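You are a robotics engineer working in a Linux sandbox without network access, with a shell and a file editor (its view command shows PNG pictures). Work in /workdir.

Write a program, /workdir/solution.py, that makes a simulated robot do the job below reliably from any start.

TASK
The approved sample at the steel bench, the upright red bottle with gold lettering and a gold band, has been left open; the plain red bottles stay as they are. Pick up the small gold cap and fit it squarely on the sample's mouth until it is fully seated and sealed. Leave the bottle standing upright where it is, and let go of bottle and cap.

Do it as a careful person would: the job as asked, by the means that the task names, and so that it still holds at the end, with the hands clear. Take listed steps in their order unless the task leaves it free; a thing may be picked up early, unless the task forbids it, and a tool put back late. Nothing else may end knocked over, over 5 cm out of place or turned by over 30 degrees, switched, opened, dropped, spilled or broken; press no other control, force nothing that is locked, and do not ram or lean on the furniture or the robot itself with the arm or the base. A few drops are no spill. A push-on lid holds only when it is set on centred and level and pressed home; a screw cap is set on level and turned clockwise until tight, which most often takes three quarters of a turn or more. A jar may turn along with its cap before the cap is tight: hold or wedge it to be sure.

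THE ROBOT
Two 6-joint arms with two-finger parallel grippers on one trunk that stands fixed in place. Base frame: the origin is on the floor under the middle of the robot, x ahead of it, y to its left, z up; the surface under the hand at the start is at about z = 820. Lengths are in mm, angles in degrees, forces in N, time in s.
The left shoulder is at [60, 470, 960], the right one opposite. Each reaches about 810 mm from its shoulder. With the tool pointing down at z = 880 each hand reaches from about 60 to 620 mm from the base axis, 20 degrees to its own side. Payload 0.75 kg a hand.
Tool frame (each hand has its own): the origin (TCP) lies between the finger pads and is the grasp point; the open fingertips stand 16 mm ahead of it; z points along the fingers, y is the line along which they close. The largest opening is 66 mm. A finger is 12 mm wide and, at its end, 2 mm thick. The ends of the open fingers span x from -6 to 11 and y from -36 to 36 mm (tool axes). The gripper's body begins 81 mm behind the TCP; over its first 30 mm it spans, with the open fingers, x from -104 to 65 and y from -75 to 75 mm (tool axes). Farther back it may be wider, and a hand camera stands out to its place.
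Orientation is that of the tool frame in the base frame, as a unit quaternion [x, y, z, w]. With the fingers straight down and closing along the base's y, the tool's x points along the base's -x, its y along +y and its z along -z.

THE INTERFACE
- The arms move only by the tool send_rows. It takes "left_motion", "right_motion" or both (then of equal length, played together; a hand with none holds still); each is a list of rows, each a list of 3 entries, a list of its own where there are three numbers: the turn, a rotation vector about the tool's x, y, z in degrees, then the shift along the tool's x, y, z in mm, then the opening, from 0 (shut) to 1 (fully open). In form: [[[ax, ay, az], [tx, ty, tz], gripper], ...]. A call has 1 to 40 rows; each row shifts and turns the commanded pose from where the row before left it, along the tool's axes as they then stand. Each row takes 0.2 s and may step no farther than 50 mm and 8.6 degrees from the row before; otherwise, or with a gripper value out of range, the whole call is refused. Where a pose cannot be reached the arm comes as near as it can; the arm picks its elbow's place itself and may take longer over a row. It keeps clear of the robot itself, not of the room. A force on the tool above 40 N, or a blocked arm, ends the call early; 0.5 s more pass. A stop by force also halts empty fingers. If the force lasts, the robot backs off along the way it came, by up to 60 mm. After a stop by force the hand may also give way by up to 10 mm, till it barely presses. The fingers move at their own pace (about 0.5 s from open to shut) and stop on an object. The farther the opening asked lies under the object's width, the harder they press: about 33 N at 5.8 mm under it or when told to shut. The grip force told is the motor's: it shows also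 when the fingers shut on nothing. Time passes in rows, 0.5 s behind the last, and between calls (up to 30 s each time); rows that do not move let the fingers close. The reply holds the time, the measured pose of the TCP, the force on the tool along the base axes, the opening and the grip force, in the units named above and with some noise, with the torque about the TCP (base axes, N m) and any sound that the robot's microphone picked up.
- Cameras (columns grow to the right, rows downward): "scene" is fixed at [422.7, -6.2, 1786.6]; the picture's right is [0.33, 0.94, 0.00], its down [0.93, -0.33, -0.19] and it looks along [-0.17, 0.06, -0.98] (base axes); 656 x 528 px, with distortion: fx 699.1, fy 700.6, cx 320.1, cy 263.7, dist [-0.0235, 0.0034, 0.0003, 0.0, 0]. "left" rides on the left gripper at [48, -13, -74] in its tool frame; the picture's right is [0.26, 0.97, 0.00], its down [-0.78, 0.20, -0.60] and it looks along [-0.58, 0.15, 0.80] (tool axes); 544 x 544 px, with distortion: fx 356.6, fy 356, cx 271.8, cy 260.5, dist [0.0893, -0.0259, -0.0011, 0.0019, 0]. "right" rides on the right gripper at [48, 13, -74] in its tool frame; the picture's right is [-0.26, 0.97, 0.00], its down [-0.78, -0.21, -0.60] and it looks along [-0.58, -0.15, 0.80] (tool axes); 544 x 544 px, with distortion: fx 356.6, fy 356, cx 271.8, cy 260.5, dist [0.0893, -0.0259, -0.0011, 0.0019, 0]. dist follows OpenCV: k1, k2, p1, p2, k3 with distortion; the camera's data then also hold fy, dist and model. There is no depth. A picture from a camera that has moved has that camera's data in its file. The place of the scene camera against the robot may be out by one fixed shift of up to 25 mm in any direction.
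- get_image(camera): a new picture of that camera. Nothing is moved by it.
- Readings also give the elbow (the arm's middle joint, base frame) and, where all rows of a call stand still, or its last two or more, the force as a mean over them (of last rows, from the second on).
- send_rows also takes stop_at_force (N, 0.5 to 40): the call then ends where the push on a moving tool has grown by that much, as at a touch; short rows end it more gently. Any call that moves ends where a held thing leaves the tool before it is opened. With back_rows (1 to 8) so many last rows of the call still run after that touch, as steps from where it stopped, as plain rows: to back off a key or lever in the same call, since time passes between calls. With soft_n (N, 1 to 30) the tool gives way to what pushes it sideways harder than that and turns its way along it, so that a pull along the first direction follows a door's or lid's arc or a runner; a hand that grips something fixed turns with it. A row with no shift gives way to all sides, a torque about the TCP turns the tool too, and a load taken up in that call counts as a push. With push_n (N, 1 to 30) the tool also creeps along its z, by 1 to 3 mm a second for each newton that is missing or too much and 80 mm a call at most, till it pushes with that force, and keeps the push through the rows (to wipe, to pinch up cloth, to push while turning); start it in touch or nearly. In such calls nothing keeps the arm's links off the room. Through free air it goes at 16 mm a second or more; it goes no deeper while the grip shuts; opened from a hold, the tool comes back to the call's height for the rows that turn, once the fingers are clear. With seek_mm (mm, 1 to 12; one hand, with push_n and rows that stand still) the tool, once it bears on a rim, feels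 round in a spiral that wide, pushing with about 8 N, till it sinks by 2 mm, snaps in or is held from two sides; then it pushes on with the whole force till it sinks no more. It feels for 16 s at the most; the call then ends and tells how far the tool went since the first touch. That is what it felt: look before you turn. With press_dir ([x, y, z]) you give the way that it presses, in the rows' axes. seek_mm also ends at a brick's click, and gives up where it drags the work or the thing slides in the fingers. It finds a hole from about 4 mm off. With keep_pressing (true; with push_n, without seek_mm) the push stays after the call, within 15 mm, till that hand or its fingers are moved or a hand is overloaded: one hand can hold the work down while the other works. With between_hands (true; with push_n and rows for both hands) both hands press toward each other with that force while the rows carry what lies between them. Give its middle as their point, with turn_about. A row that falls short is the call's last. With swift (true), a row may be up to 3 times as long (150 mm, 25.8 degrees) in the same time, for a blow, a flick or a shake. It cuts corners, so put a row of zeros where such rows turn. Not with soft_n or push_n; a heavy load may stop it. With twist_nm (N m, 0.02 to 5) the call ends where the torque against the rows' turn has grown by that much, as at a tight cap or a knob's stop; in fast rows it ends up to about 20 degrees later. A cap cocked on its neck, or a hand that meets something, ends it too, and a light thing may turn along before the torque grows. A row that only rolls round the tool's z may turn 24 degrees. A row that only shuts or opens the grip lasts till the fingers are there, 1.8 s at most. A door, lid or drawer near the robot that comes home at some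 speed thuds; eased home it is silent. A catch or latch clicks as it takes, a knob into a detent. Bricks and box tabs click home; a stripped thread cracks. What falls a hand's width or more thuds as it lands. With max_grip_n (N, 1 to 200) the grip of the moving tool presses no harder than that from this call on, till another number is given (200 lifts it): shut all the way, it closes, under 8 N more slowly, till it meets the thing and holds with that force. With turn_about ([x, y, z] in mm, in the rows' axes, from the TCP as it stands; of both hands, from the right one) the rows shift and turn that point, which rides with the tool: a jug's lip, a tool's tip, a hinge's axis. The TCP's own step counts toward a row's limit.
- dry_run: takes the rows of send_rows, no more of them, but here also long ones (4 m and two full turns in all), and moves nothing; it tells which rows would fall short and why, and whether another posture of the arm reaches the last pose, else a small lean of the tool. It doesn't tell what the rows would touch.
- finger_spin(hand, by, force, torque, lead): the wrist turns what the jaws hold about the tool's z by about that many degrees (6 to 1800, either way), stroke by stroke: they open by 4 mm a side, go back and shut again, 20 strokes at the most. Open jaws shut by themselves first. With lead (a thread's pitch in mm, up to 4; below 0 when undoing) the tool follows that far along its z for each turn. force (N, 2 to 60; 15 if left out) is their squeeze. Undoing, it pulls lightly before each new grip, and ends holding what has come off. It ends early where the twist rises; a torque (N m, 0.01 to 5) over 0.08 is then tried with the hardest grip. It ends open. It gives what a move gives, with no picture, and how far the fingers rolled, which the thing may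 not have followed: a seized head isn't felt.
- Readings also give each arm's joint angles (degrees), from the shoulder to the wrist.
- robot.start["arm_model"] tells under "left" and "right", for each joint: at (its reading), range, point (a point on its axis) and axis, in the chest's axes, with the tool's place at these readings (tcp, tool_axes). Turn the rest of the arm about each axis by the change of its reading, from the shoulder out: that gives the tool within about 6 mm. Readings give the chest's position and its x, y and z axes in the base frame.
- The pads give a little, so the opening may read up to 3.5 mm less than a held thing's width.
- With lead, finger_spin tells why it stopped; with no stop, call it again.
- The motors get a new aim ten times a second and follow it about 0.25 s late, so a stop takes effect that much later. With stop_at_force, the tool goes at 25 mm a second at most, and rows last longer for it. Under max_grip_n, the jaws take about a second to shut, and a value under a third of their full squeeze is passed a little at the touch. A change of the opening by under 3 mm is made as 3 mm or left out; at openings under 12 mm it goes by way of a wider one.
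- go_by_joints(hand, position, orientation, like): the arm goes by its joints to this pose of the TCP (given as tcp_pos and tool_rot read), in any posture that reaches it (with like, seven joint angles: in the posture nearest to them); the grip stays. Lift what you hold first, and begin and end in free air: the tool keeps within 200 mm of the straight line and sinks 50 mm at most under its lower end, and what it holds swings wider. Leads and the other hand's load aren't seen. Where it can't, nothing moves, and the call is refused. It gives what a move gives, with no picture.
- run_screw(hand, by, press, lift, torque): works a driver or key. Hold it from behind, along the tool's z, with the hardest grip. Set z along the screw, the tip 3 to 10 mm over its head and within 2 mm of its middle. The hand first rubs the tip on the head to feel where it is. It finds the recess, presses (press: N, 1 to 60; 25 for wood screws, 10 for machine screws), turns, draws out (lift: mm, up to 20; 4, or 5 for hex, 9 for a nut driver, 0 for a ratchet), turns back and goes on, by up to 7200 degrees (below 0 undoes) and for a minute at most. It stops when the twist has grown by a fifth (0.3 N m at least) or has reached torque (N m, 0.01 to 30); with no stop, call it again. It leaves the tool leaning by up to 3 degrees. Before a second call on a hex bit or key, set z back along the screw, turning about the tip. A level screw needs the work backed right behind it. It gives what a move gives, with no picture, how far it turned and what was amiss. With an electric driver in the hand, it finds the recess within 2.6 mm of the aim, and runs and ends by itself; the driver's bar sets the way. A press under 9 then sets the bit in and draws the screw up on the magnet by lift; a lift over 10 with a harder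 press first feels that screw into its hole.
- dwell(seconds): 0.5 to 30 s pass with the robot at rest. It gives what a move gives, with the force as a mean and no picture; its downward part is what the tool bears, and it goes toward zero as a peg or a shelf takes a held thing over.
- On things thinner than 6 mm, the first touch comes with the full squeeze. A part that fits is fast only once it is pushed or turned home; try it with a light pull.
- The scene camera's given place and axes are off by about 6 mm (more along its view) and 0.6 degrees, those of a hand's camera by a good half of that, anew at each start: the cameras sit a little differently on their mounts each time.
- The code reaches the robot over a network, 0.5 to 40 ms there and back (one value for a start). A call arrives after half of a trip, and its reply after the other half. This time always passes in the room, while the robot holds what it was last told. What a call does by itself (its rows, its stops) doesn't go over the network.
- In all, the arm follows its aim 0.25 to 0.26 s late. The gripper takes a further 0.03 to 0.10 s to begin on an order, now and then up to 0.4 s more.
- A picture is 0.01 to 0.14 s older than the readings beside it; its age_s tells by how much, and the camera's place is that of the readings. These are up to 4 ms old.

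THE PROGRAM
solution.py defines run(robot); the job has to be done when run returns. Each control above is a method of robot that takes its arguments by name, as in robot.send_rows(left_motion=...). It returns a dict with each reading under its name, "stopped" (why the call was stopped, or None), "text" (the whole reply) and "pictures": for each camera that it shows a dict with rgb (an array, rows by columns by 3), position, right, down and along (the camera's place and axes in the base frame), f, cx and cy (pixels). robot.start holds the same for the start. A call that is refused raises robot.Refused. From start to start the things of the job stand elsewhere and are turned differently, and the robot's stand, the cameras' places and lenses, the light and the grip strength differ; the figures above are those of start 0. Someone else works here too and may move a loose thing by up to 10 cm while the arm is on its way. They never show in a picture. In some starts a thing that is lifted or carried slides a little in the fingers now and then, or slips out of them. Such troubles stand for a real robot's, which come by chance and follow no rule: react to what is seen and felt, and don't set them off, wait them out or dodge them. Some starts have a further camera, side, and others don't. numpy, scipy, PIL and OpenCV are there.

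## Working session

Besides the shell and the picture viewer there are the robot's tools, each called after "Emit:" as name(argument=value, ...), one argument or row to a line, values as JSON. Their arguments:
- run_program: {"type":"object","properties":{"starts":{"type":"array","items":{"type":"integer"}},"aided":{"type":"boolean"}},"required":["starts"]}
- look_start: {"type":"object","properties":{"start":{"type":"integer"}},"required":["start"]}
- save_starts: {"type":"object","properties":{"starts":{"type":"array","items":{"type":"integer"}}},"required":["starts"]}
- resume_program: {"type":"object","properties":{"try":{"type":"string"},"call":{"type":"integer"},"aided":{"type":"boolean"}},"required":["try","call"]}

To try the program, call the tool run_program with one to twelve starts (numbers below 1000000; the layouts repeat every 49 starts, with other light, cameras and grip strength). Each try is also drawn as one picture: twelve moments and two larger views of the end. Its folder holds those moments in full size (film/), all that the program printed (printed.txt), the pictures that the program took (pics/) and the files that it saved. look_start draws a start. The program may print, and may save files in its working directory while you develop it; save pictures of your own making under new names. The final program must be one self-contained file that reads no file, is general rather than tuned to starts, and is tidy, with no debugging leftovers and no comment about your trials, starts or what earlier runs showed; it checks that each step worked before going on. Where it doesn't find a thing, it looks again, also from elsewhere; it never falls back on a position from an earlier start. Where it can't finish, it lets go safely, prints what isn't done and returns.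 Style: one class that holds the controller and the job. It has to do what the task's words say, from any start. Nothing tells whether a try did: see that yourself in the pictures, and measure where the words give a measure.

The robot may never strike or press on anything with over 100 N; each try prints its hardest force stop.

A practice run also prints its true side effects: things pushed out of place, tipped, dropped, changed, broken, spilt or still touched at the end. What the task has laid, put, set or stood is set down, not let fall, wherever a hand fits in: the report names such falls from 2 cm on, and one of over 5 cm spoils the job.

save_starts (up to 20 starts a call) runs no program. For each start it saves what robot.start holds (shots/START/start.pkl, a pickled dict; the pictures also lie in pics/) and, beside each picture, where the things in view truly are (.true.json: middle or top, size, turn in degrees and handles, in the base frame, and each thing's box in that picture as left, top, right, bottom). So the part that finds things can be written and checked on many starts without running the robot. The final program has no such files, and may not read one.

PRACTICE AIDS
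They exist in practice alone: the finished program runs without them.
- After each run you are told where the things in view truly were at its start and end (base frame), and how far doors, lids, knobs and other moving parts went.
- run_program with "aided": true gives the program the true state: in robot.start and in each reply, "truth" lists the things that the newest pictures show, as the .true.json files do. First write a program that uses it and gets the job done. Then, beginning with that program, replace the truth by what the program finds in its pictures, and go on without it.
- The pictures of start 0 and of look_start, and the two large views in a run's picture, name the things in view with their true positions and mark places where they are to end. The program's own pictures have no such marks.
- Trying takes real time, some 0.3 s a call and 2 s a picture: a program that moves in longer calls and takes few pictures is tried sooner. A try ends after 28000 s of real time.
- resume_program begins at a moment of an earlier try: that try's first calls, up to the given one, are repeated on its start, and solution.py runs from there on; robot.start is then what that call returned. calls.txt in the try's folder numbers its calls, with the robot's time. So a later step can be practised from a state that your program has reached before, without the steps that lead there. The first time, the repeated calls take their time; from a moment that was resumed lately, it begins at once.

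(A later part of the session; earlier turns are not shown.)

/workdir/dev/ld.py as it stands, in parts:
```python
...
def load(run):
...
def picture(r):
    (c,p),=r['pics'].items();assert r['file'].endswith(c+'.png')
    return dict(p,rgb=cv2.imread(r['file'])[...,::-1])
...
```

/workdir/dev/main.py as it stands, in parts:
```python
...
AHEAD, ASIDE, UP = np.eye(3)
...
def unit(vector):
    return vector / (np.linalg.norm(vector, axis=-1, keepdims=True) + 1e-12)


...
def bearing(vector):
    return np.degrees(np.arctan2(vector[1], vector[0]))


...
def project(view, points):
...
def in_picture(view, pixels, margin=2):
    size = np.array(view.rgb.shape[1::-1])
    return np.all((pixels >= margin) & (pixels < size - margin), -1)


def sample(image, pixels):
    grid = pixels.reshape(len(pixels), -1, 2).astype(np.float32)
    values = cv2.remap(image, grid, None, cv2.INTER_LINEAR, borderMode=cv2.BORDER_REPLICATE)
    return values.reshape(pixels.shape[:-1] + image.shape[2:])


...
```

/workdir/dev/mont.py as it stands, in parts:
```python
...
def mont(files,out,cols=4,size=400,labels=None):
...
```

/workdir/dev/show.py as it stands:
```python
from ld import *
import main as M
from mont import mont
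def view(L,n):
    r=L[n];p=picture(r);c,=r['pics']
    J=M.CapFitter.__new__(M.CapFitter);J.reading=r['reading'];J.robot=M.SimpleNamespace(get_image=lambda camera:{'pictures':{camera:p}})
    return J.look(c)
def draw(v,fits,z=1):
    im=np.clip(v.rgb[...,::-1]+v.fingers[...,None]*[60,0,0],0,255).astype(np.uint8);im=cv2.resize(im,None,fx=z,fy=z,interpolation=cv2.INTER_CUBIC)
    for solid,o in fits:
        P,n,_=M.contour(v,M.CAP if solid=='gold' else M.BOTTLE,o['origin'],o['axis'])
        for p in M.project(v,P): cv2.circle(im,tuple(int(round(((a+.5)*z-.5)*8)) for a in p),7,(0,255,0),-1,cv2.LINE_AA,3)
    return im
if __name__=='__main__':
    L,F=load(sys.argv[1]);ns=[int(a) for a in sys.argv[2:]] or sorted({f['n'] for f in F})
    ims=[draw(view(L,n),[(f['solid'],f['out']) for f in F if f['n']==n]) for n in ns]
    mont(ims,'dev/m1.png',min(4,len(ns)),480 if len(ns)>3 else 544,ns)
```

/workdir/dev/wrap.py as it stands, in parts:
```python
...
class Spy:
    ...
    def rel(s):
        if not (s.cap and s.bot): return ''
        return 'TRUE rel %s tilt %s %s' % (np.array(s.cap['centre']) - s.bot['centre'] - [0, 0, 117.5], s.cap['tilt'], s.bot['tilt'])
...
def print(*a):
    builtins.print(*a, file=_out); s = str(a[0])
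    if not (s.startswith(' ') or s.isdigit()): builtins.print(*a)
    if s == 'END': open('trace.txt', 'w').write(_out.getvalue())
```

```bash
cd /workdir && python3 dev/ld.py runs/014_start5 36 66| cut -c1-330; python3 -c "
import sys; sys.path.insert(0,'dev')
from ld import *
L,F=load('runs/014_start5')
for r in L:
    if r['stopped']: print(r['n'],r['text'])
"
```

```text
36 r move<travel [176.5 -69.2 1107.3] F[-2 -16 -11] L-5 w66 lag[0.0 -0.2 -1.0 -0.1 0.3 0.0] T[-78.0 166.0 -226.5] 0 0
37 r move<travel [173.8 -67.3 904.8] F[1 3 7] L7 w66 lag[-0.3 -0.1 -0.1 -0.3 0.1 0.1] T[-78.0 166.0 -226.5] 0 0
   38 r gold [270.8 1.5 821.3] ax[2.4 -0.7] 0.91
39 r Jmove<pick [235.3 -38.5 880.6] F[-1 2 6] L6 w66 lag[-0.2 -0.1 0.1 -0.0 -0.4 0.5] T[-78.0 166.0 -226.5] 0 0
   40 r gold [272.8 5.3 823.4] ax[2.3 -1.8] 0.92
41 r Jmove<pick [263.0 -6.4 858.4] F[-5 -14 3] L-0 w66 lag[-0.2 0.0 -0.9 -0.3 -0.4 0.4] T[-78.0 166.0 -226.5] 0 0
   42 r gold [271.4 6.8 824.2] ax[2.4 -1.8] 0.90
43 r Jmove<pick [272.3 6.9 846.6] F[-5 -13 4] L1 w66 lag[-0.1 -0.1 -0.7 -0.3 -0.5 0.3] T[-78.0 166.0 -226.5] 0 0
44 r set_opening<pick [273.8 9.2 847.8] F[-2 -6 5] L4 w36 lag[-0.1 -0.3 -0.6 -0.2 0.3 0.4] T[-78.0 167.0 -225.5] 0 0
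   45 r gold [271.0 8.2 825.4] ax[2.0 -1.9] 0.75
46 r Jmove<rise [276.8 10.1 1100.1] F[0 -1 -10] L-9 w36 lag[0.1 -2.2 -1.2 -0.4 0.6 0.2] T[-72.0 169.0 28.5] 2 0
47 l move<travel [256.1 67.9 1143.8] F[6 -12 10] L6 w66 lag[-4.0 7.7 -6.0 3.9 -2.9 -4.2] T[-63.0 156.0 51.5] 4 0 stops so far: 1, the hardest at 40 N stopped in row 10 (left hand): the force on the tool passed its limit at 40 N (the readings are from after the stop) (hand on the other arm); the comm
48 l move<travel [260.3 53.1 1147.5] F[5 -14 10] L5 w66 lag[-3.6 5.0 -2.2 3.6 -0.5 -4.0] T[-57.0 150.0 58.5] 6 0 stops so far: 2, the hardest at 40 N stopped in row 5 (left hand): the force on the tool passed its limit at 40 N (the readings are from after the stop) (hand on the other arm); the comma
49 l move<travel [234.9 30.8 1117.1] F[-3 9 -1] L2 w66 lag[-0.1 1.6 -0.9 0.0 0.0 -0.1] T[-56.0 149.0 57.5] 6 0 stops so far: 2, the hardest at 40 N
   50 r gold [288.3 -10.0 1105.9] ax[5.0 -7.8] 0.83
51 r move<set_on [283.7 -220.1 1091.0] F[6 10 8] L1 w36 lag[-2.9 3.2 -4.9 -10.4 0.9 8.1] T[-62.0 -63.0 22.5] 3 0 stops so far: 2, the hardest at 40 N
52 r move<set_on [296.9 -215.7 1089.8] F[-8 -8 -7] L-4 w36 lag[-2.1 4.7 -6.5 -10.1 1.0 7.5] T[-48.0 -59.0 20.5] 2 0 stops so far: 2, the hardest at 40 N
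53 r move<set_on [300.4 -213.3 1088.1] F[-9 -7 -8] L-5 w36 lag[-1.6 4.9 -6.7 -9.8 1.0 6.8] T[-44.0 -56.0 19.5] 3 0 stops so far: 2, the hardest at 40 N
54 r move<set_on [304.7 -208.5 1090.3] F[-6 -9 -9] L-4 w36 lag[-0.9 4.6 -6.4 -9.9 1.3 6.2] T[-40.0 -52.0 20.5] 3 0 stops so far: 2, the hardest at 40 N
   55 r gold [302.7 -210.4 1067.6] ax[0.7 -0.1] 0.81
   56 l red [356.8 -136.3 1039.4] ax[4.6 4.0] 0.85
   56 l gold [325.2 -190.5 1066.2] ax[3.4 4.4] 0.71
  CMP [-33.5 -55.9 20.3] [-1.3 0.4] T[-40.0 -52.0 20.5] 3 0
57 r move<centre [344.9 -157.2 1080.4] F[-9 -9 -7] L-3 w36 lag[0.8 4.4 -7.0 -8.6 2.0 4.1] T[-1.0 0.0 10.5] 1 0 stops so far: 2, the hardest at 40 N
58 r move<centre [341.9 -159.1 1095.9] F[4 4 -4] L-6 w36 lag[0.7 2.7 -6.5 -8.6 1.9 4.8] T[-4.0 -1.0 26.5] 3 0 stops so far: 2, the hardest at 40 N
59 r move<centre [341.3 -152.5 1081.1] F[-8 -10 -10] L-5 w36 lag[0.9 4.1 -6.7 -8.9 2.4 4.5] T[-4.0 5.0 11.5] 2 0 stops so far: 2, the hardest at 40 N
60 r move<centre [337.7 -155.0 1084.7] F[8 13 7] L1 w36 lag[0.8 2.5 -5.7 -8.9 1.9 4.4] T[-8.0 2.0 14.5] 1 0 stops so far: 2, the hardest at 40 N
   61 r gold [334.8 -156.3 1062.3] ax[2.5 -1.1] 0.82
   62 l red [356.3 -135.5 1039.6] ax[4.5 4.2] 0.85
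   62 l gold [349.6 -133.2 1055.1] ax[5.0 3.2] 0.71
  CMP [-8.6 2.1 15.5] [-1.0 1.0] T[-8.0 2.0 14.5] 1 0
63 r move<centre [347.1 -159.8 1084.0] F[-6 -4 -0] L1 w36 lag[0.7 4.7 -7.3 -8.8 2.6 4.4] T[1.0 -3.0 13.5] 0 0 stops so far: 2, the hardest at 40 N
   64 r gold [344.2 -160.8 1061.5] ax[3.4 -2.4] 0.82
   65 l red [356.1 -135.4 1039.7] ax[4.4 4.2] 0.85
   65 l gold [359.5 -137.3 1053.1] ax[6.2 2.3] 0.72
  CMP [2.0 -2.3 13.8] [0.5 -0.3] T[1.0 -3.0 13.5] 0 0
47 t: 47.4
left_tcp_pos: [256.1, 67.9, 1143.8]
left_tool_rot: [0.481, 0.842, -0.133, 0.206]
left_force: [6.1, -12.1, 9.5]
left_ft_torque: [-0.79, -0.22, -0.05]
left_gripper_width: 65.8
left_grip_force: 0.1
left_joint angles: [64.4, -0.2, 0.0, 78.8, -0.9, 73.0, 4.9]
left_elbow: [85.0, 417.1, 1260.1]
right_tcp_pos: [285.0, -3.3, 1122.5]
right_tool_rot: [-0.31, 0.882, 0.153, 0.32]
right_force: [-0.7, -11.1, -5.9]
right_ft_torque: [0.75, 0.13, 0.12]
right_gripper_width: 35.5
right_grip_force: 33.2
right_joint angles: [70.6, 7.1, 0.0, 78.7, -20.0, 57.2, 37.1]
right_elbow: [91.8, -378.9, 1250.0]
left joints allow a turn about the tool's z of: [180.0, -170.0]
chest position: [-0.1, -0.1, 959.9]
chest axes: [[1.0, 0.0, 0.0], [0.0, 1.0, 0.0], [0.0, 0.0, 1.0]]
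stops so far: 1, the hardest at 40 N
stopped in row 10 (left hand): the force on the tool passed its limit at 40 N (the readings are from after the stop) (hand on the other arm); the commanded pose is now the measured one
48 t: 48.9
left_tcp_pos: [260.3, 53.1, 1147.5]
left_tool_rot: [0.485, 0.837, -0.136, 0.211]
left_force: [5.0, -13.8, 10.1]
left_ft_torque: [-0.14, -0.22, 0.01]
left_gripper_width: 65.8
left_grip_force: 0.1
left_joint angles: [64.7, 2.5, 0.0, 75.0, -0.9, 73.4, 4.5]
left_elbow: [91.1, 403.8, 1257.1]
right_tcp_pos: [290.8, -9.8, 1128.7]
right_tool_rot: [-0.277, 0.892, 0.162, 0.32]
right_force: [-1.4, -11.2, -6.0]
right_ft_torque: [0.46, -0.08, 0.12]
right_gripper_width: 35.5
right_grip_force: 32.7
right_joint angles: [69.9, 6.4, 0.0, 78.7, -20.2, 57.6, 40.4]
right_elbow: [92.2, -382.9, 1252.0]
left joints allow a turn about the tool's z of: [180.0, -170.0]
chest position: [-0.1, -0.1, 959.9]
chest axes: [[1.0, 0.0, 0.0], [0.0, 1.0, 0.0], [0.0, 0.0, 1.0]]
stops so far: 2, the hardest at 40 N
stopped in row 5 (left hand): the force on the tool passed its limit at 40 N (the readings are from after the stop) (hand on the other arm); the commanded pose is now the measured one
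```

View /workdir/dev/m1.png

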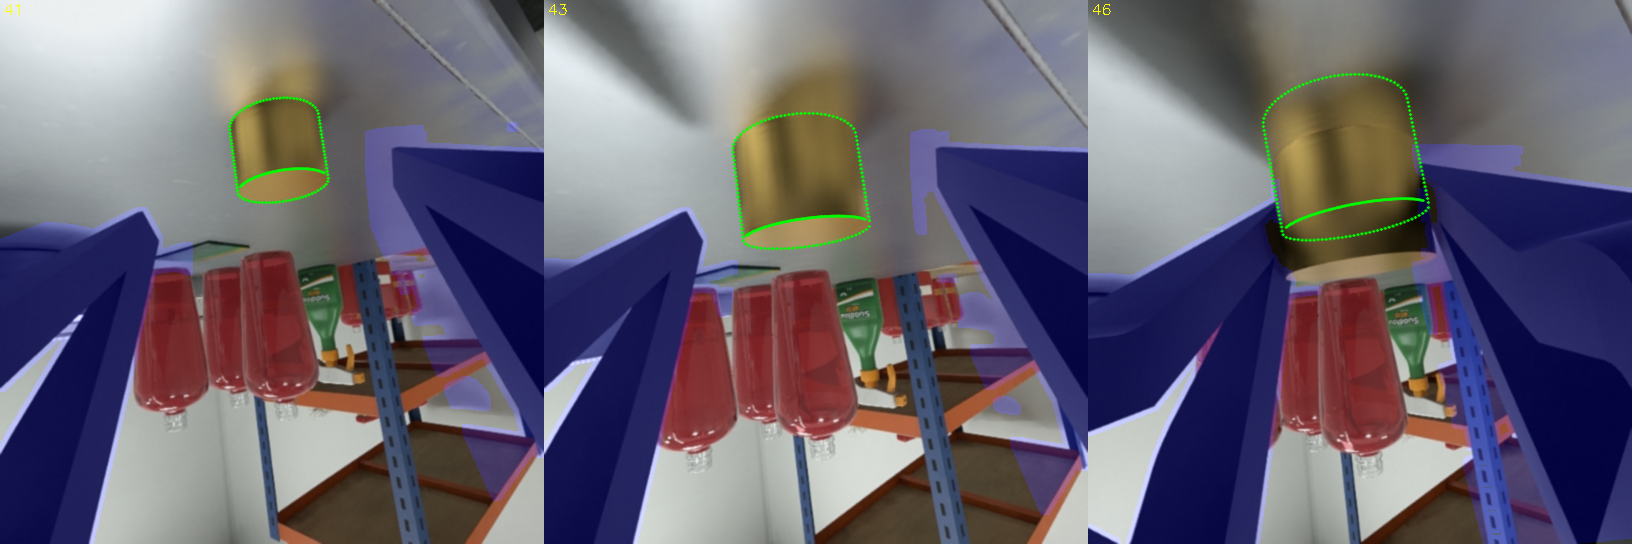

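View /workdir/runs/014_start5/film.png

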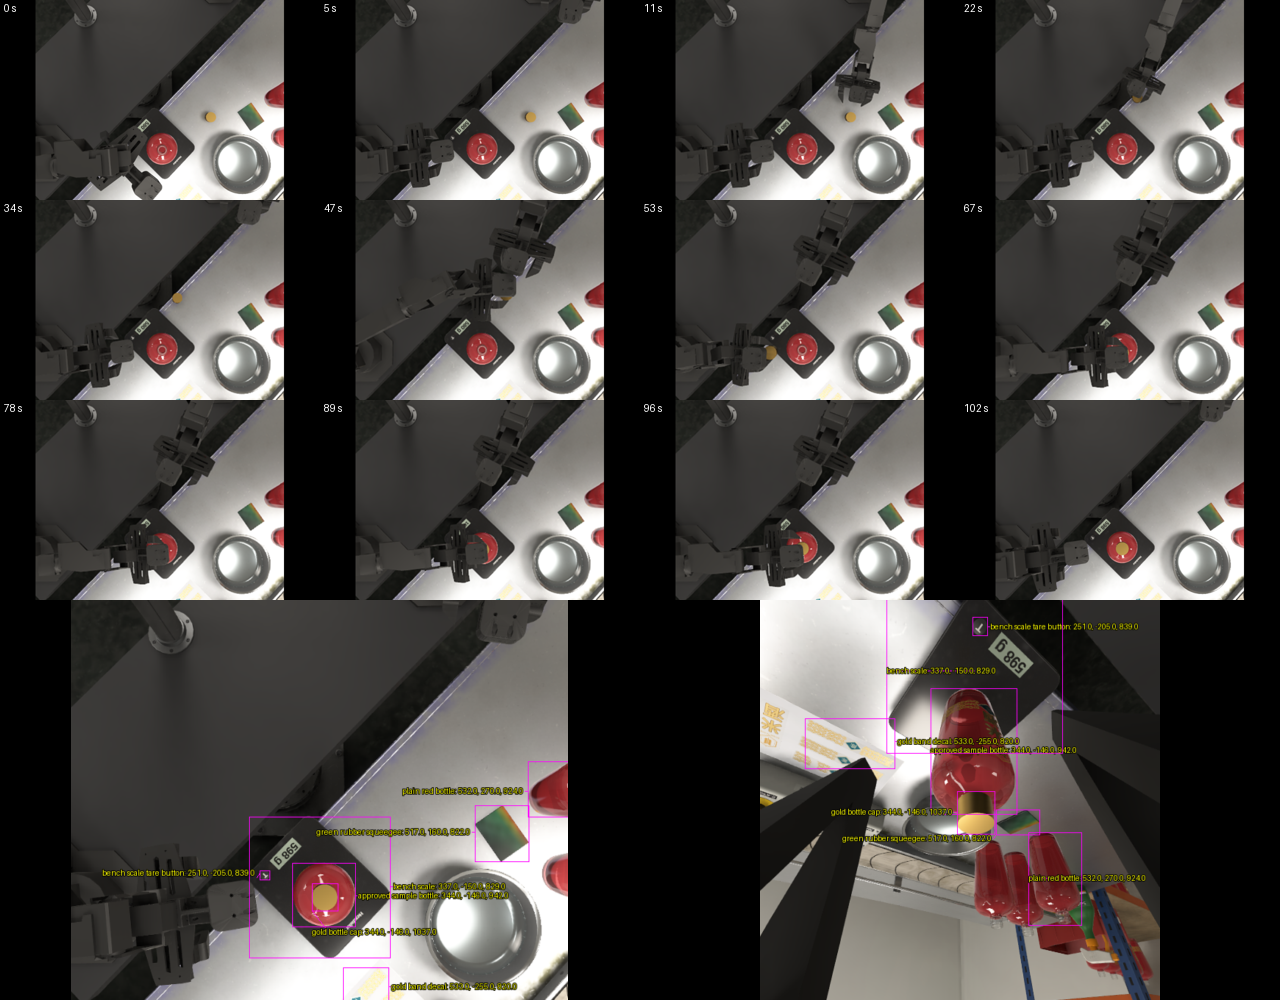

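```bash
cd /workdir && cat dev/mont.py; cat > dev/t2.py <<'E'
from show import *
from main import *
ims=[]
for run in ['014_start5','014_start9','013_start11','014_start3','014_start16','014_start2']:
    L,F=load('runs/'+run)
    f=[f for f in F if f['solid']=='gold'][0]; v=view(L,f['n']); o=f['out']['origin']
    g=np.arange(-200,200,1.0); X,Y=np.meshgrid(-g,-g,indexing='ij'); P=o+np.stack([X,Y,0*X],-1)
    px=project(v,P); top=sample(v.rgb,px)*in_picture(v,px)[...,None]
    ims+= [v.rgb[...,::-1].astype(np.uint8), top[...,::-1].astype(np.uint8)]
mont(ims,'dev/m1.png',4,400,list(range(len(ims))))
E
python3 dev/t2.py
```

```text
import sys,cv2,numpy as np
def mont(files,out,cols=4,size=400,labels=None):
    ims=[]
    for i,f in enumerate(files):
        im=cv2.imread(f) if isinstance(f,str) else f
        s=size/max(im.shape[:2]); im=cv2.resize(im,None,fx=s,fy=s,interpolation=cv2.INTER_AREA if s<1 else cv2.INTER_CUBIC)
        c=np.zeros((size,size,3),np.uint8); c[:im.shape[0],:im.shape[1]]=im[:size,:size]
        cv2.putText(c,str(labels[i]) if labels else (f[-28:] if isinstance(f,str) else str(i)),(3,14),0,0.5,(0,255,255),1)
        ims.append(c)
    while len(ims)%cols: ims.append(np.zeros_like(ims[0]))
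    cv2.imwrite(out,np.vstack([np.hstack(ims[i:i+cols]) for i in range(0,len(ims),cols)]))
if __name__=='__main__':
    mont(sys.argv[4:],sys.argv[1],int(sys.argv[2]),int(sys.argv[3]))
```

View /workdir/dev/m1.png

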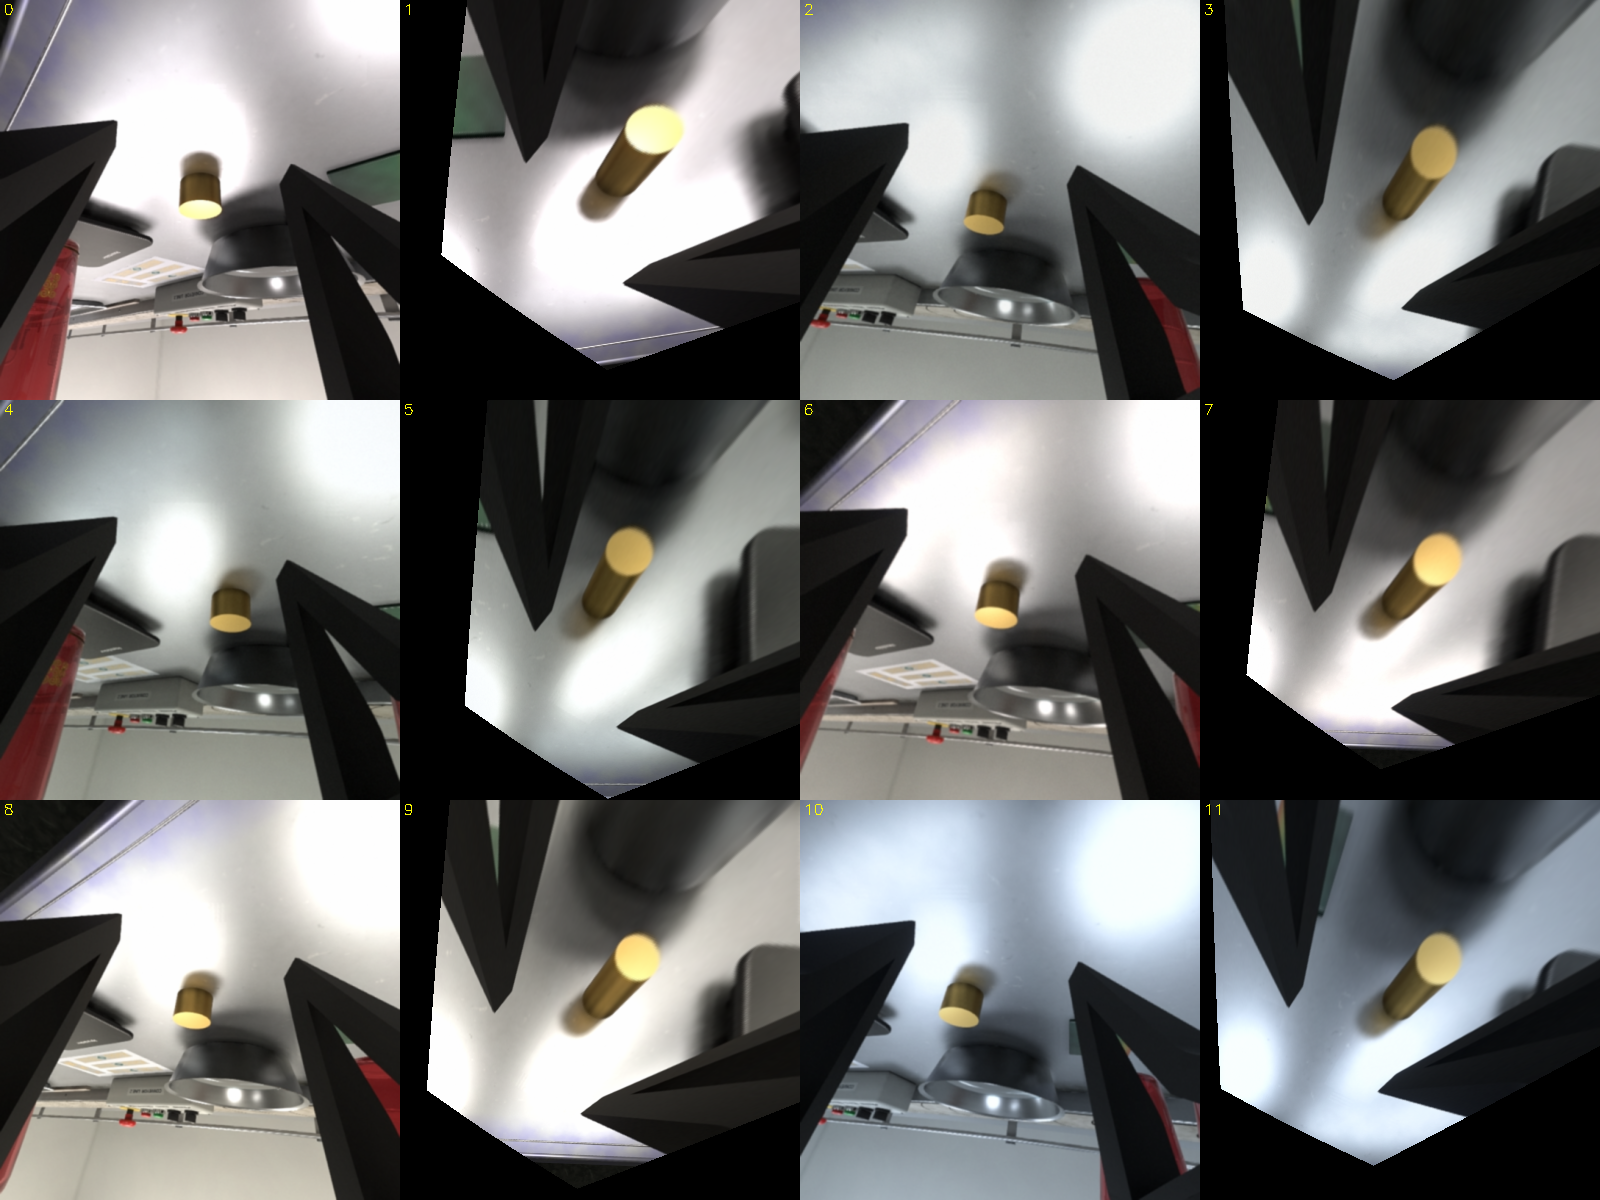

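```bash
cd /workdir && OMP_NUM_THREADS=1 python3 dev/rc.py runs/013_* runs/014_*; python3 dev/ld.py runs/014_start16 17 100 | grep -v "gold\|red" | cut -c1-170 | awk '{ if ($1=="CMP") print; else print $1,$3,$4,$5,$6,$10,$(NF-4),$(NF-3),$(NF-2),$(NF-1),$NF}'
```

```text
013_start0 3 rad tan z tilt mean [0.24 0.09 -0.41 -0.51] sd [0.23 0.50 0.31 0.19] lead [1.4 2.0] bad []
013_start11 2 rad tan z tilt mean [-1.14 0.42 -0.67 0.36] sd [0.11 0.08 0.37 0.14] lead [1.6 2.0] bad []
013_start15 11 rad tan z tilt mean [-0.95 1.36 -0.87 -0.33] sd [0.48 1.14 0.63 0.89] lead [1.2 1.5] bad [27, 33, 37, 56, 59, 62, 65]
013_start26 2 rad tan z tilt mean [-0.94 -0.01 -1.01 0.28] sd [0.24 0.36 0.36 0.11] lead [2.8 3.0] bad []
014_start10 4 rad tan z tilt mean [-1.02 1.67 -0.65 -0.76] sd [0.21 0.49 0.66 1.14] lead [1.3 1.4] bad [28, 32, 35]
014_start12 2 rad tan z tilt mean [2.52 0.15 -0.91 0.60] sd [0.33 0.22 0.05 0.11] lead [1.5 1.6] bad [28, 32]
014_start14 2 rad tan z tilt mean [0.26 0.19 -0.12 -0.57] sd [0.04 0.29 0.06 0.02] lead [1.9 2.0] bad []
014_start16 9 rad tan z tilt mean [-1.39 -1.58 -0.14 -0.26] sd [1.56 1.47 0.68 0.54] lead [0.8 3.1] bad [29, 47, 51, 57, 62, 73, 88]
014_start3 2 rad tan z tilt mean [-0.90 -0.10 -1.20 -0.41] sd [0.07 0.05 0.19 0.08] lead [2.1 2.2] bad []
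014_start4 3 rad tan z tilt mean [-1.57 0.11 -0.83 -0.42] sd [0.57 0.34 0.16 0.34] lead [1.9 2.4] bad [27, 34]
014_start5 2 rad tan z tilt mean [0.65 -0.38 0.07 1.16] sd [0.55 0.11 0.23 0.57] lead [0.9 1.4] bad []
014_start6 3 rad tan z tilt mean [-1.10 -0.37 0.03 -0.56] sd [0.38 0.42 0.03 1.07] lead [2.2 2.9] bad [26]
014_start8 3 rad tan z tilt mean [-1.68 -0.11 -1.25 -0.43] sd [0.37 0.51 0.25 0.02] lead [1.8 2.5] bad [24, 27]
all [-0.54 0.11 -0.61 -0.14] [1.13 0.76 0.44 0.54]
17 Jmove<rise [412.5 103.2 1106.9] L-8 T[62.0 201.0 44.5] 0 0
18 move<travel [248.4 -205.7 1095.4] L2 T[62.0 201.0 44.5] 0 0
20 move<set_on [321.9 -50.7 1079.9] L-2 T[-30.0 46.0 18.5] 5 0
  CMP [-36.8 40.3 19.0] [2.6 5.4] T[-30.0 46.0 18.5] 5 0
23 move<centre [357.8 -91.3 1073.6] L-2 T[6.0 6.0 11.5] 1 0
24 move<centre [357.6 -94.6 1077.5] L1 T[6.0 3.0 15.5] 1 0
  CMP [4.8 4.4 14.9] [-0.6 -0.1] T[6.0 3.0 15.5] 1 0
27 move<centre [353.3 -98.2 1078.4] L-2 T[1.0 -1.0 16.5] 1 0
  CMP [0.3 0.5 15.7] [-0.1 -0.1] T[1.0 -1.0 16.5] 1 0
30 lower<dip [353.6 -98.1 1073.8] L5 T[1.0 -1.0 12.5] 1 0
31 lower<dip [354.1 -98.6 1071.2] L5 T[2.0 -1.0 9.5] 1 0
  CMP [1.0 -0.1 8.6] [-0.2 -0.2] T[2.0 -1.0 9.5] 1 0
34 lower<dip [353.8 -98.0 1066.0] L5 T[2.0 -1.0 4.5] 1 0
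35 lower<dip [353.1 -98.5 1065.8] L4 T[1.0 -1.0 3.5] 1 0
36 lower<dip [352.7 -98.8 1063.7] L6 T[1.0 -2.0 1.5] 1 0
37 lower<dip [352.7 -99.0 1061.7] L6 T[1.0 -2.0 -0.5] 1 0
38 lower<dip [353.3 -100.1 1061.6] L8 T[1.0 -2.0 0.5] 1 0
39 lower<dip [353.6 -100.2 1059.0] L10 T[1.0 -3.0 -2.5] 8 0
40 lower<dip [352.9 -99.3 1053.3] L7 T[2.0 -4.0 -6.5] 21 1
41 lower<dip [352.5 -98.7 1053.2] L8 T[2.0 -3.0 -6.5] 21 1
42 lower<dip [352.6 -98.8 1053.1] L10 T[2.0 -3.0 -6.5] 20 1
43 lower<dip [352.2 -98.2 1053.1] L11 T[1.0 -2.0 -6.5] 20 1
44 move<dip [354.1 -98.0 1074.4] L-8 T[2.0 -1.0 14.5] 19 0
45 move<dip [351.9 -99.5 1076.6] L-7 T[0.0 -3.0 16.5] 18 0
  CMP [-3.3 1.6 17.2] [7.5 -15.8] T[0.0 -3.0 16.5] 18 0
48 Jmove<centre [350.9 -97.2 1072.6] L-3 T[0.0 0.0 14.5] 2 0
49 Jmove<centre [352.7 -96.2 1078.0] L-7 T[1.0 0.0 19.5] 1 0
  CMP [-3.4 -1.8 21.0] [1.4 0.4] T[1.0 0.0 20.5] 1 0
52 Jmove<centre [356.9 -93.4 1073.5] L4 T[5.0 3.0 15.5] 1 0
  CMP [3.9 3.5 15.0] [-1.1 -0.4] T[6.0 3.0 15.5] 1 0
55 Jmove<centre [354.8 -95.8 1074.4] L0 T[3.0 1.0 16.5] 1 0
  CMP [1.3 0.8 16.0] [0.1 -0.1] T[3.0 1.0 16.5] 1 0
58 Jlower<dip [354.5 -96.3 1073.2] L4 T[3.0 0.0 14.5] 1 0
59 Jlower<dip [354.4 -95.7 1070.3] L5 T[3.0 1.0 12.5] 1 0
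60 Jlower<dip [354.6 -96.2 1067.1] L4 T[3.0 0.0 8.5] 1 0
  CMP [1.4 0.4 8.3] [0.3 0.1] T[3.0 0.0 8.5] 1 0
63 Jlower<dip [352.7 -96.8 1064.3] L5 T[1.0 -1.0 6.5] 1 0
64 Jlower<dip [351.2 -97.5 1061.5] L5 T[0.0 -1.0 3.5] 1 0
65 Jlower<dip [350.9 -97.6 1060.3] L4 T[0.0 -1.0 2.5] 1 0
66 Jlower<dip [351.2 -97.2 1059.8] L3 T[0.0 -1.0 1.5] 1 0
67 Jlower<dip [352.7 -96.6 1059.5] L4 T[2.0 0.0 1.5] 1 0
68 Jlower<dip [353.8 -96.8 1058.1] L5 T[3.0 0.0 0.5] 1 0
69 Jlower<dip [353.7 -96.5 1057.5] L6 T[3.0 0.0 -0.5] 1 0
70 Jlower<dip [353.6 -96.6 1057.5] L7 T[3.0 0.0 -0.5] 1 0
71 Jmove<dip [352.4 -96.5 1074.7] L-9 T[1.0 0.0 16.5] 1 0
  CMP [-2.3 -1.4 17.5] [1.0 1.0] T[1.0 0.0 16.5] 1 0
74 Jlower<dip [352.1 -96.8 1073.7] L6 T[1.0 0.0 15.5] 1 0
75 Jlower<dip [352.8 -96.1 1070.2] L6 T[2.0 1.0 12.5] 1 0
76 Jlower<dip [355.4 -95.4 1067.2] L6 T[5.0 2.0 8.5] 0 0
77 Jlower<dip [356.6 -94.8 1064.0] L4 T[7.0 3.0 5.5] 1 0
  CMP [4.9 2.6 5.2] [0.1 0.6] T[7.0 3.0 5.5] 1 0
80 Jlower<dip [356.5 -94.8 1062.4] L6 T[7.0 3.0 4.5] 0 0
81 Jlower<dip [353.8 -96.7 1059.5] L3 T[4.0 1.0 1.5] 1 0
82 Jlower<dip [352.7 -97.6 1059.5] L4 T[3.0 0.0 1.5] 1 0
83 Jlower<dip [352.8 -97.7 1058.4] L5 T[3.0 0.0 0.5] 1 0
84 Jlower<dip [352.9 -97.9 1058.3] L6 T[3.0 0.0 0.5] 1 0
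85 Jlower<dip [353.0 -97.8 1058.3] L7 T[3.0 0.0 0.5] 1 0
86 Jmove<dip [352.3 -97.6 1074.7] L-9 T[2.0 -1.0 16.5] 1 0
  CMP [0.5 -0.7 16.6] [-0.4 1.3] T[2.0 -1.0 17.5] 1 0
89 Jlower<dip [352.1 -97.5 1073.3] L5 T[2.0 0.0 15.5] 1 0
90 Jlower<dip [351.6 -97.0 1069.5] L5 T[2.0 1.0 11.5] 1 0
91 Jlower<dip [351.3 -96.1 1067.0] L5 T[1.0 1.0 8.5] 1 0
  CMP [-0.1 1.1 8.3] [-0.1 0.9] T[1.0 1.0 8.5] 1 0
94 Jlower<dip [351.6 -96.8 1064.2] L5 T[2.0 1.0 5.5] 1 0
95 Jlower<dip [350.4 -97.0 1061.8] L5 T[1.0 1.0 3.5] 1 0
96 Jlower<dip [350.5 -97.4 1058.7] L5 T[1.0 0.0 0.5] 1 0
97 Jlower<dip [349.8 -96.9 1055.5] L5 T[0.0 1.0 -2.5] 1 0
98 Jlower<dip [349.7 -97.3 1052.9] L6 T[0.0 0.0 -5.5] 1 0
99 Jlower<dip [350.0 -97.2 1049.7] L5 T[0.0 0.0 -8.5] 1 0
```

```bash
cd /workdir && python3 - <<'E'
import sys; sys.path.insert(0,'dev')
from show import *
ims=[];lab=[]
for run,n in [('014_start12',32),('014_start16',62),('014_start8',27),('014_start10',35)]:
    L,F=load('runs/'+run)
    for k in (n-1,n):
        v=view(L,k);ims.append(draw(v,[(f['solid'],f['out']) for f in F if f['n']==k]));lab.append(run+' %d'%k)
mont(ims,'dev/m1.png',4,500,lab)
E
```

```text
(no output)
```

View /workdir/dev/m1.png

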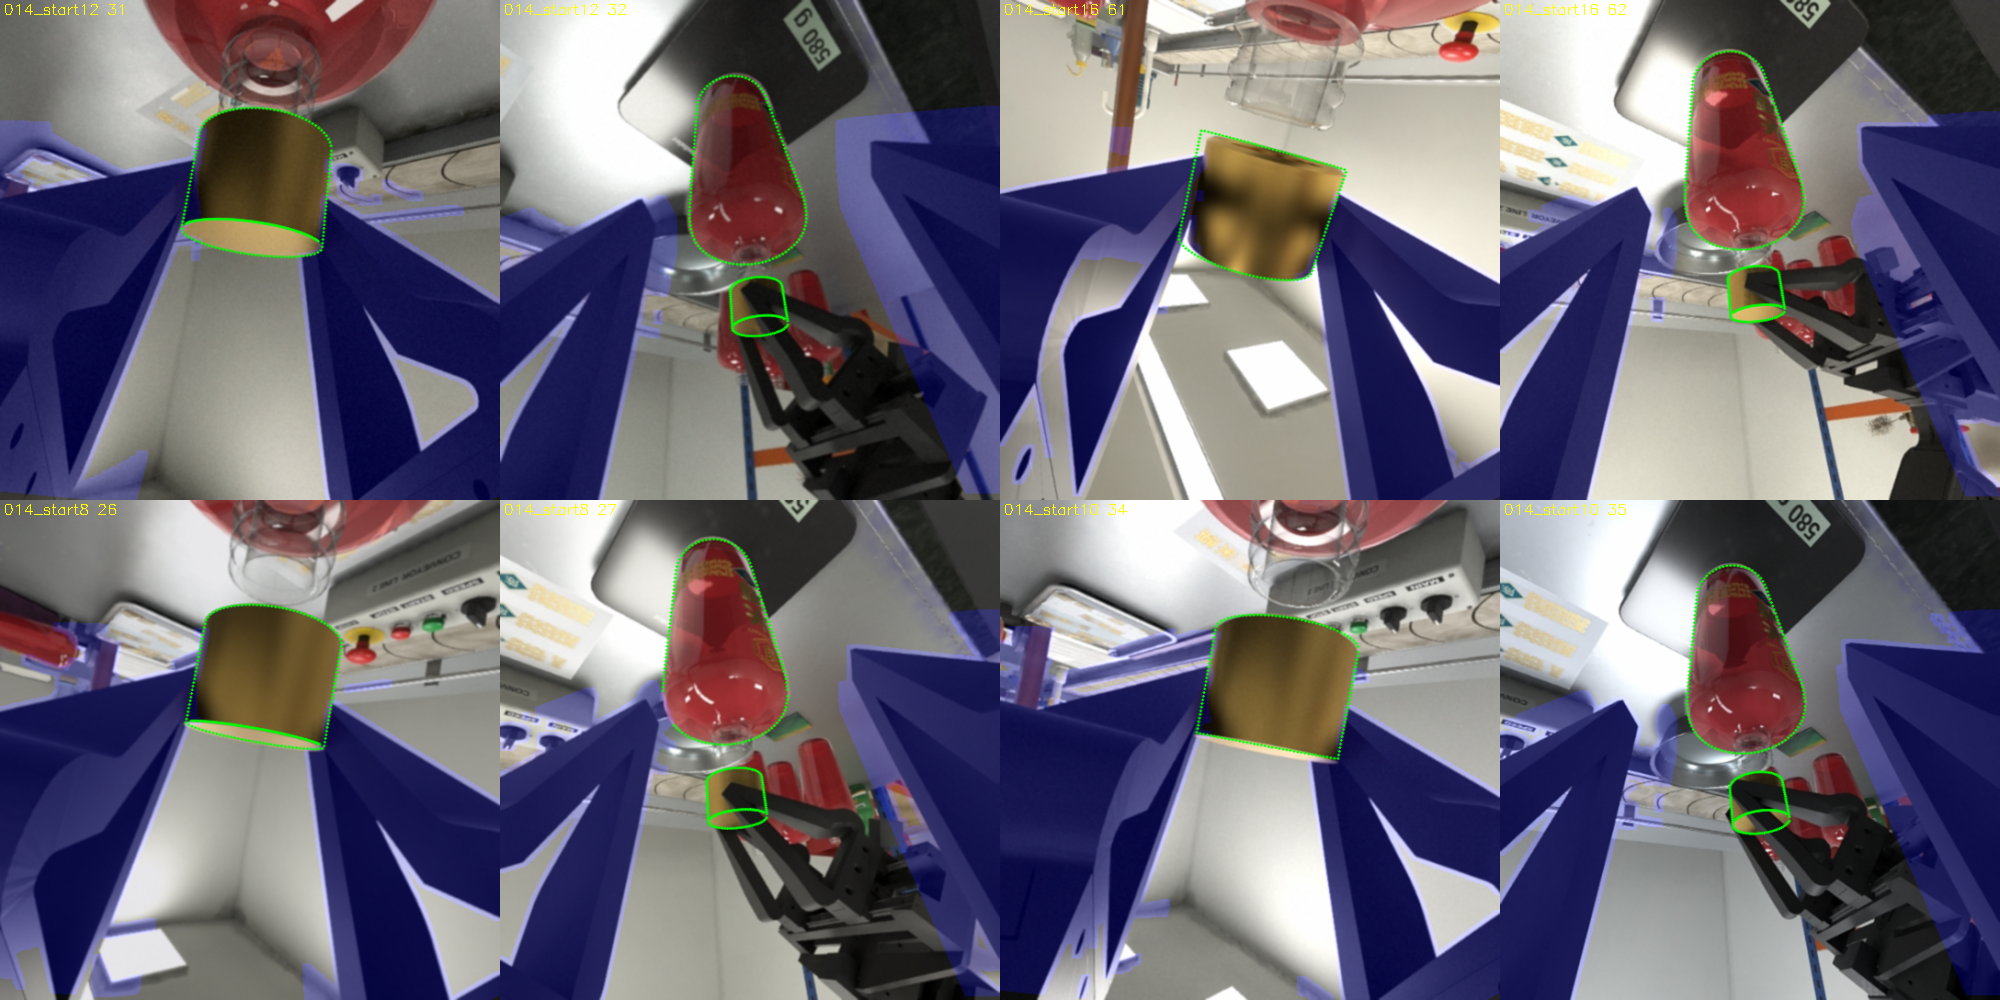

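```bash
cd /workdir && cat > dev/t3.py <<'E'
from show import *
from main import *
ims=[];lab=[]
import glob
for run in sorted(glob.glob('runs/01[34]_*')):
    L,F=load(run)
    C=[r for r in L if 'gap' in r and np.hypot(*rel(r)[:2])<6 and rel(r)[2]>12]
    for r in C[:1]+(C[-1:] if run.endswith('16') else []):
        k=r['n']-1;v=view(L,k);f=[f for f in F if f['n']==k][0]['out']
        m=f['origin']-rel(r);n=unit(np.cross(UP,m-v.origin));u=np.cross(unit(m-v.origin),n)
        g=np.linspace(-24,24,400);P=m-10*u-g[None,:,None]*n-g[:,None,None]*u
        raw=picture(L[k])['rgb'].astype(np.float32)
        im=cv2.remap(raw,project(v,P).astype(np.float32),None,cv2.INTER_CUBIC)
        ims.append(im[...,::-1].clip(0,255).astype(np.uint8));lab.append(run[14:]+' %d az%.0f el%.0f'%(k,bearing(m-v.origin),np.degrees(np.arcsin(unit(v.origin-m)[2]))))
mont(ims,'dev/m1.png',5,400,lab)
E
python3 dev/t3.py
```

```text
(no output)
```

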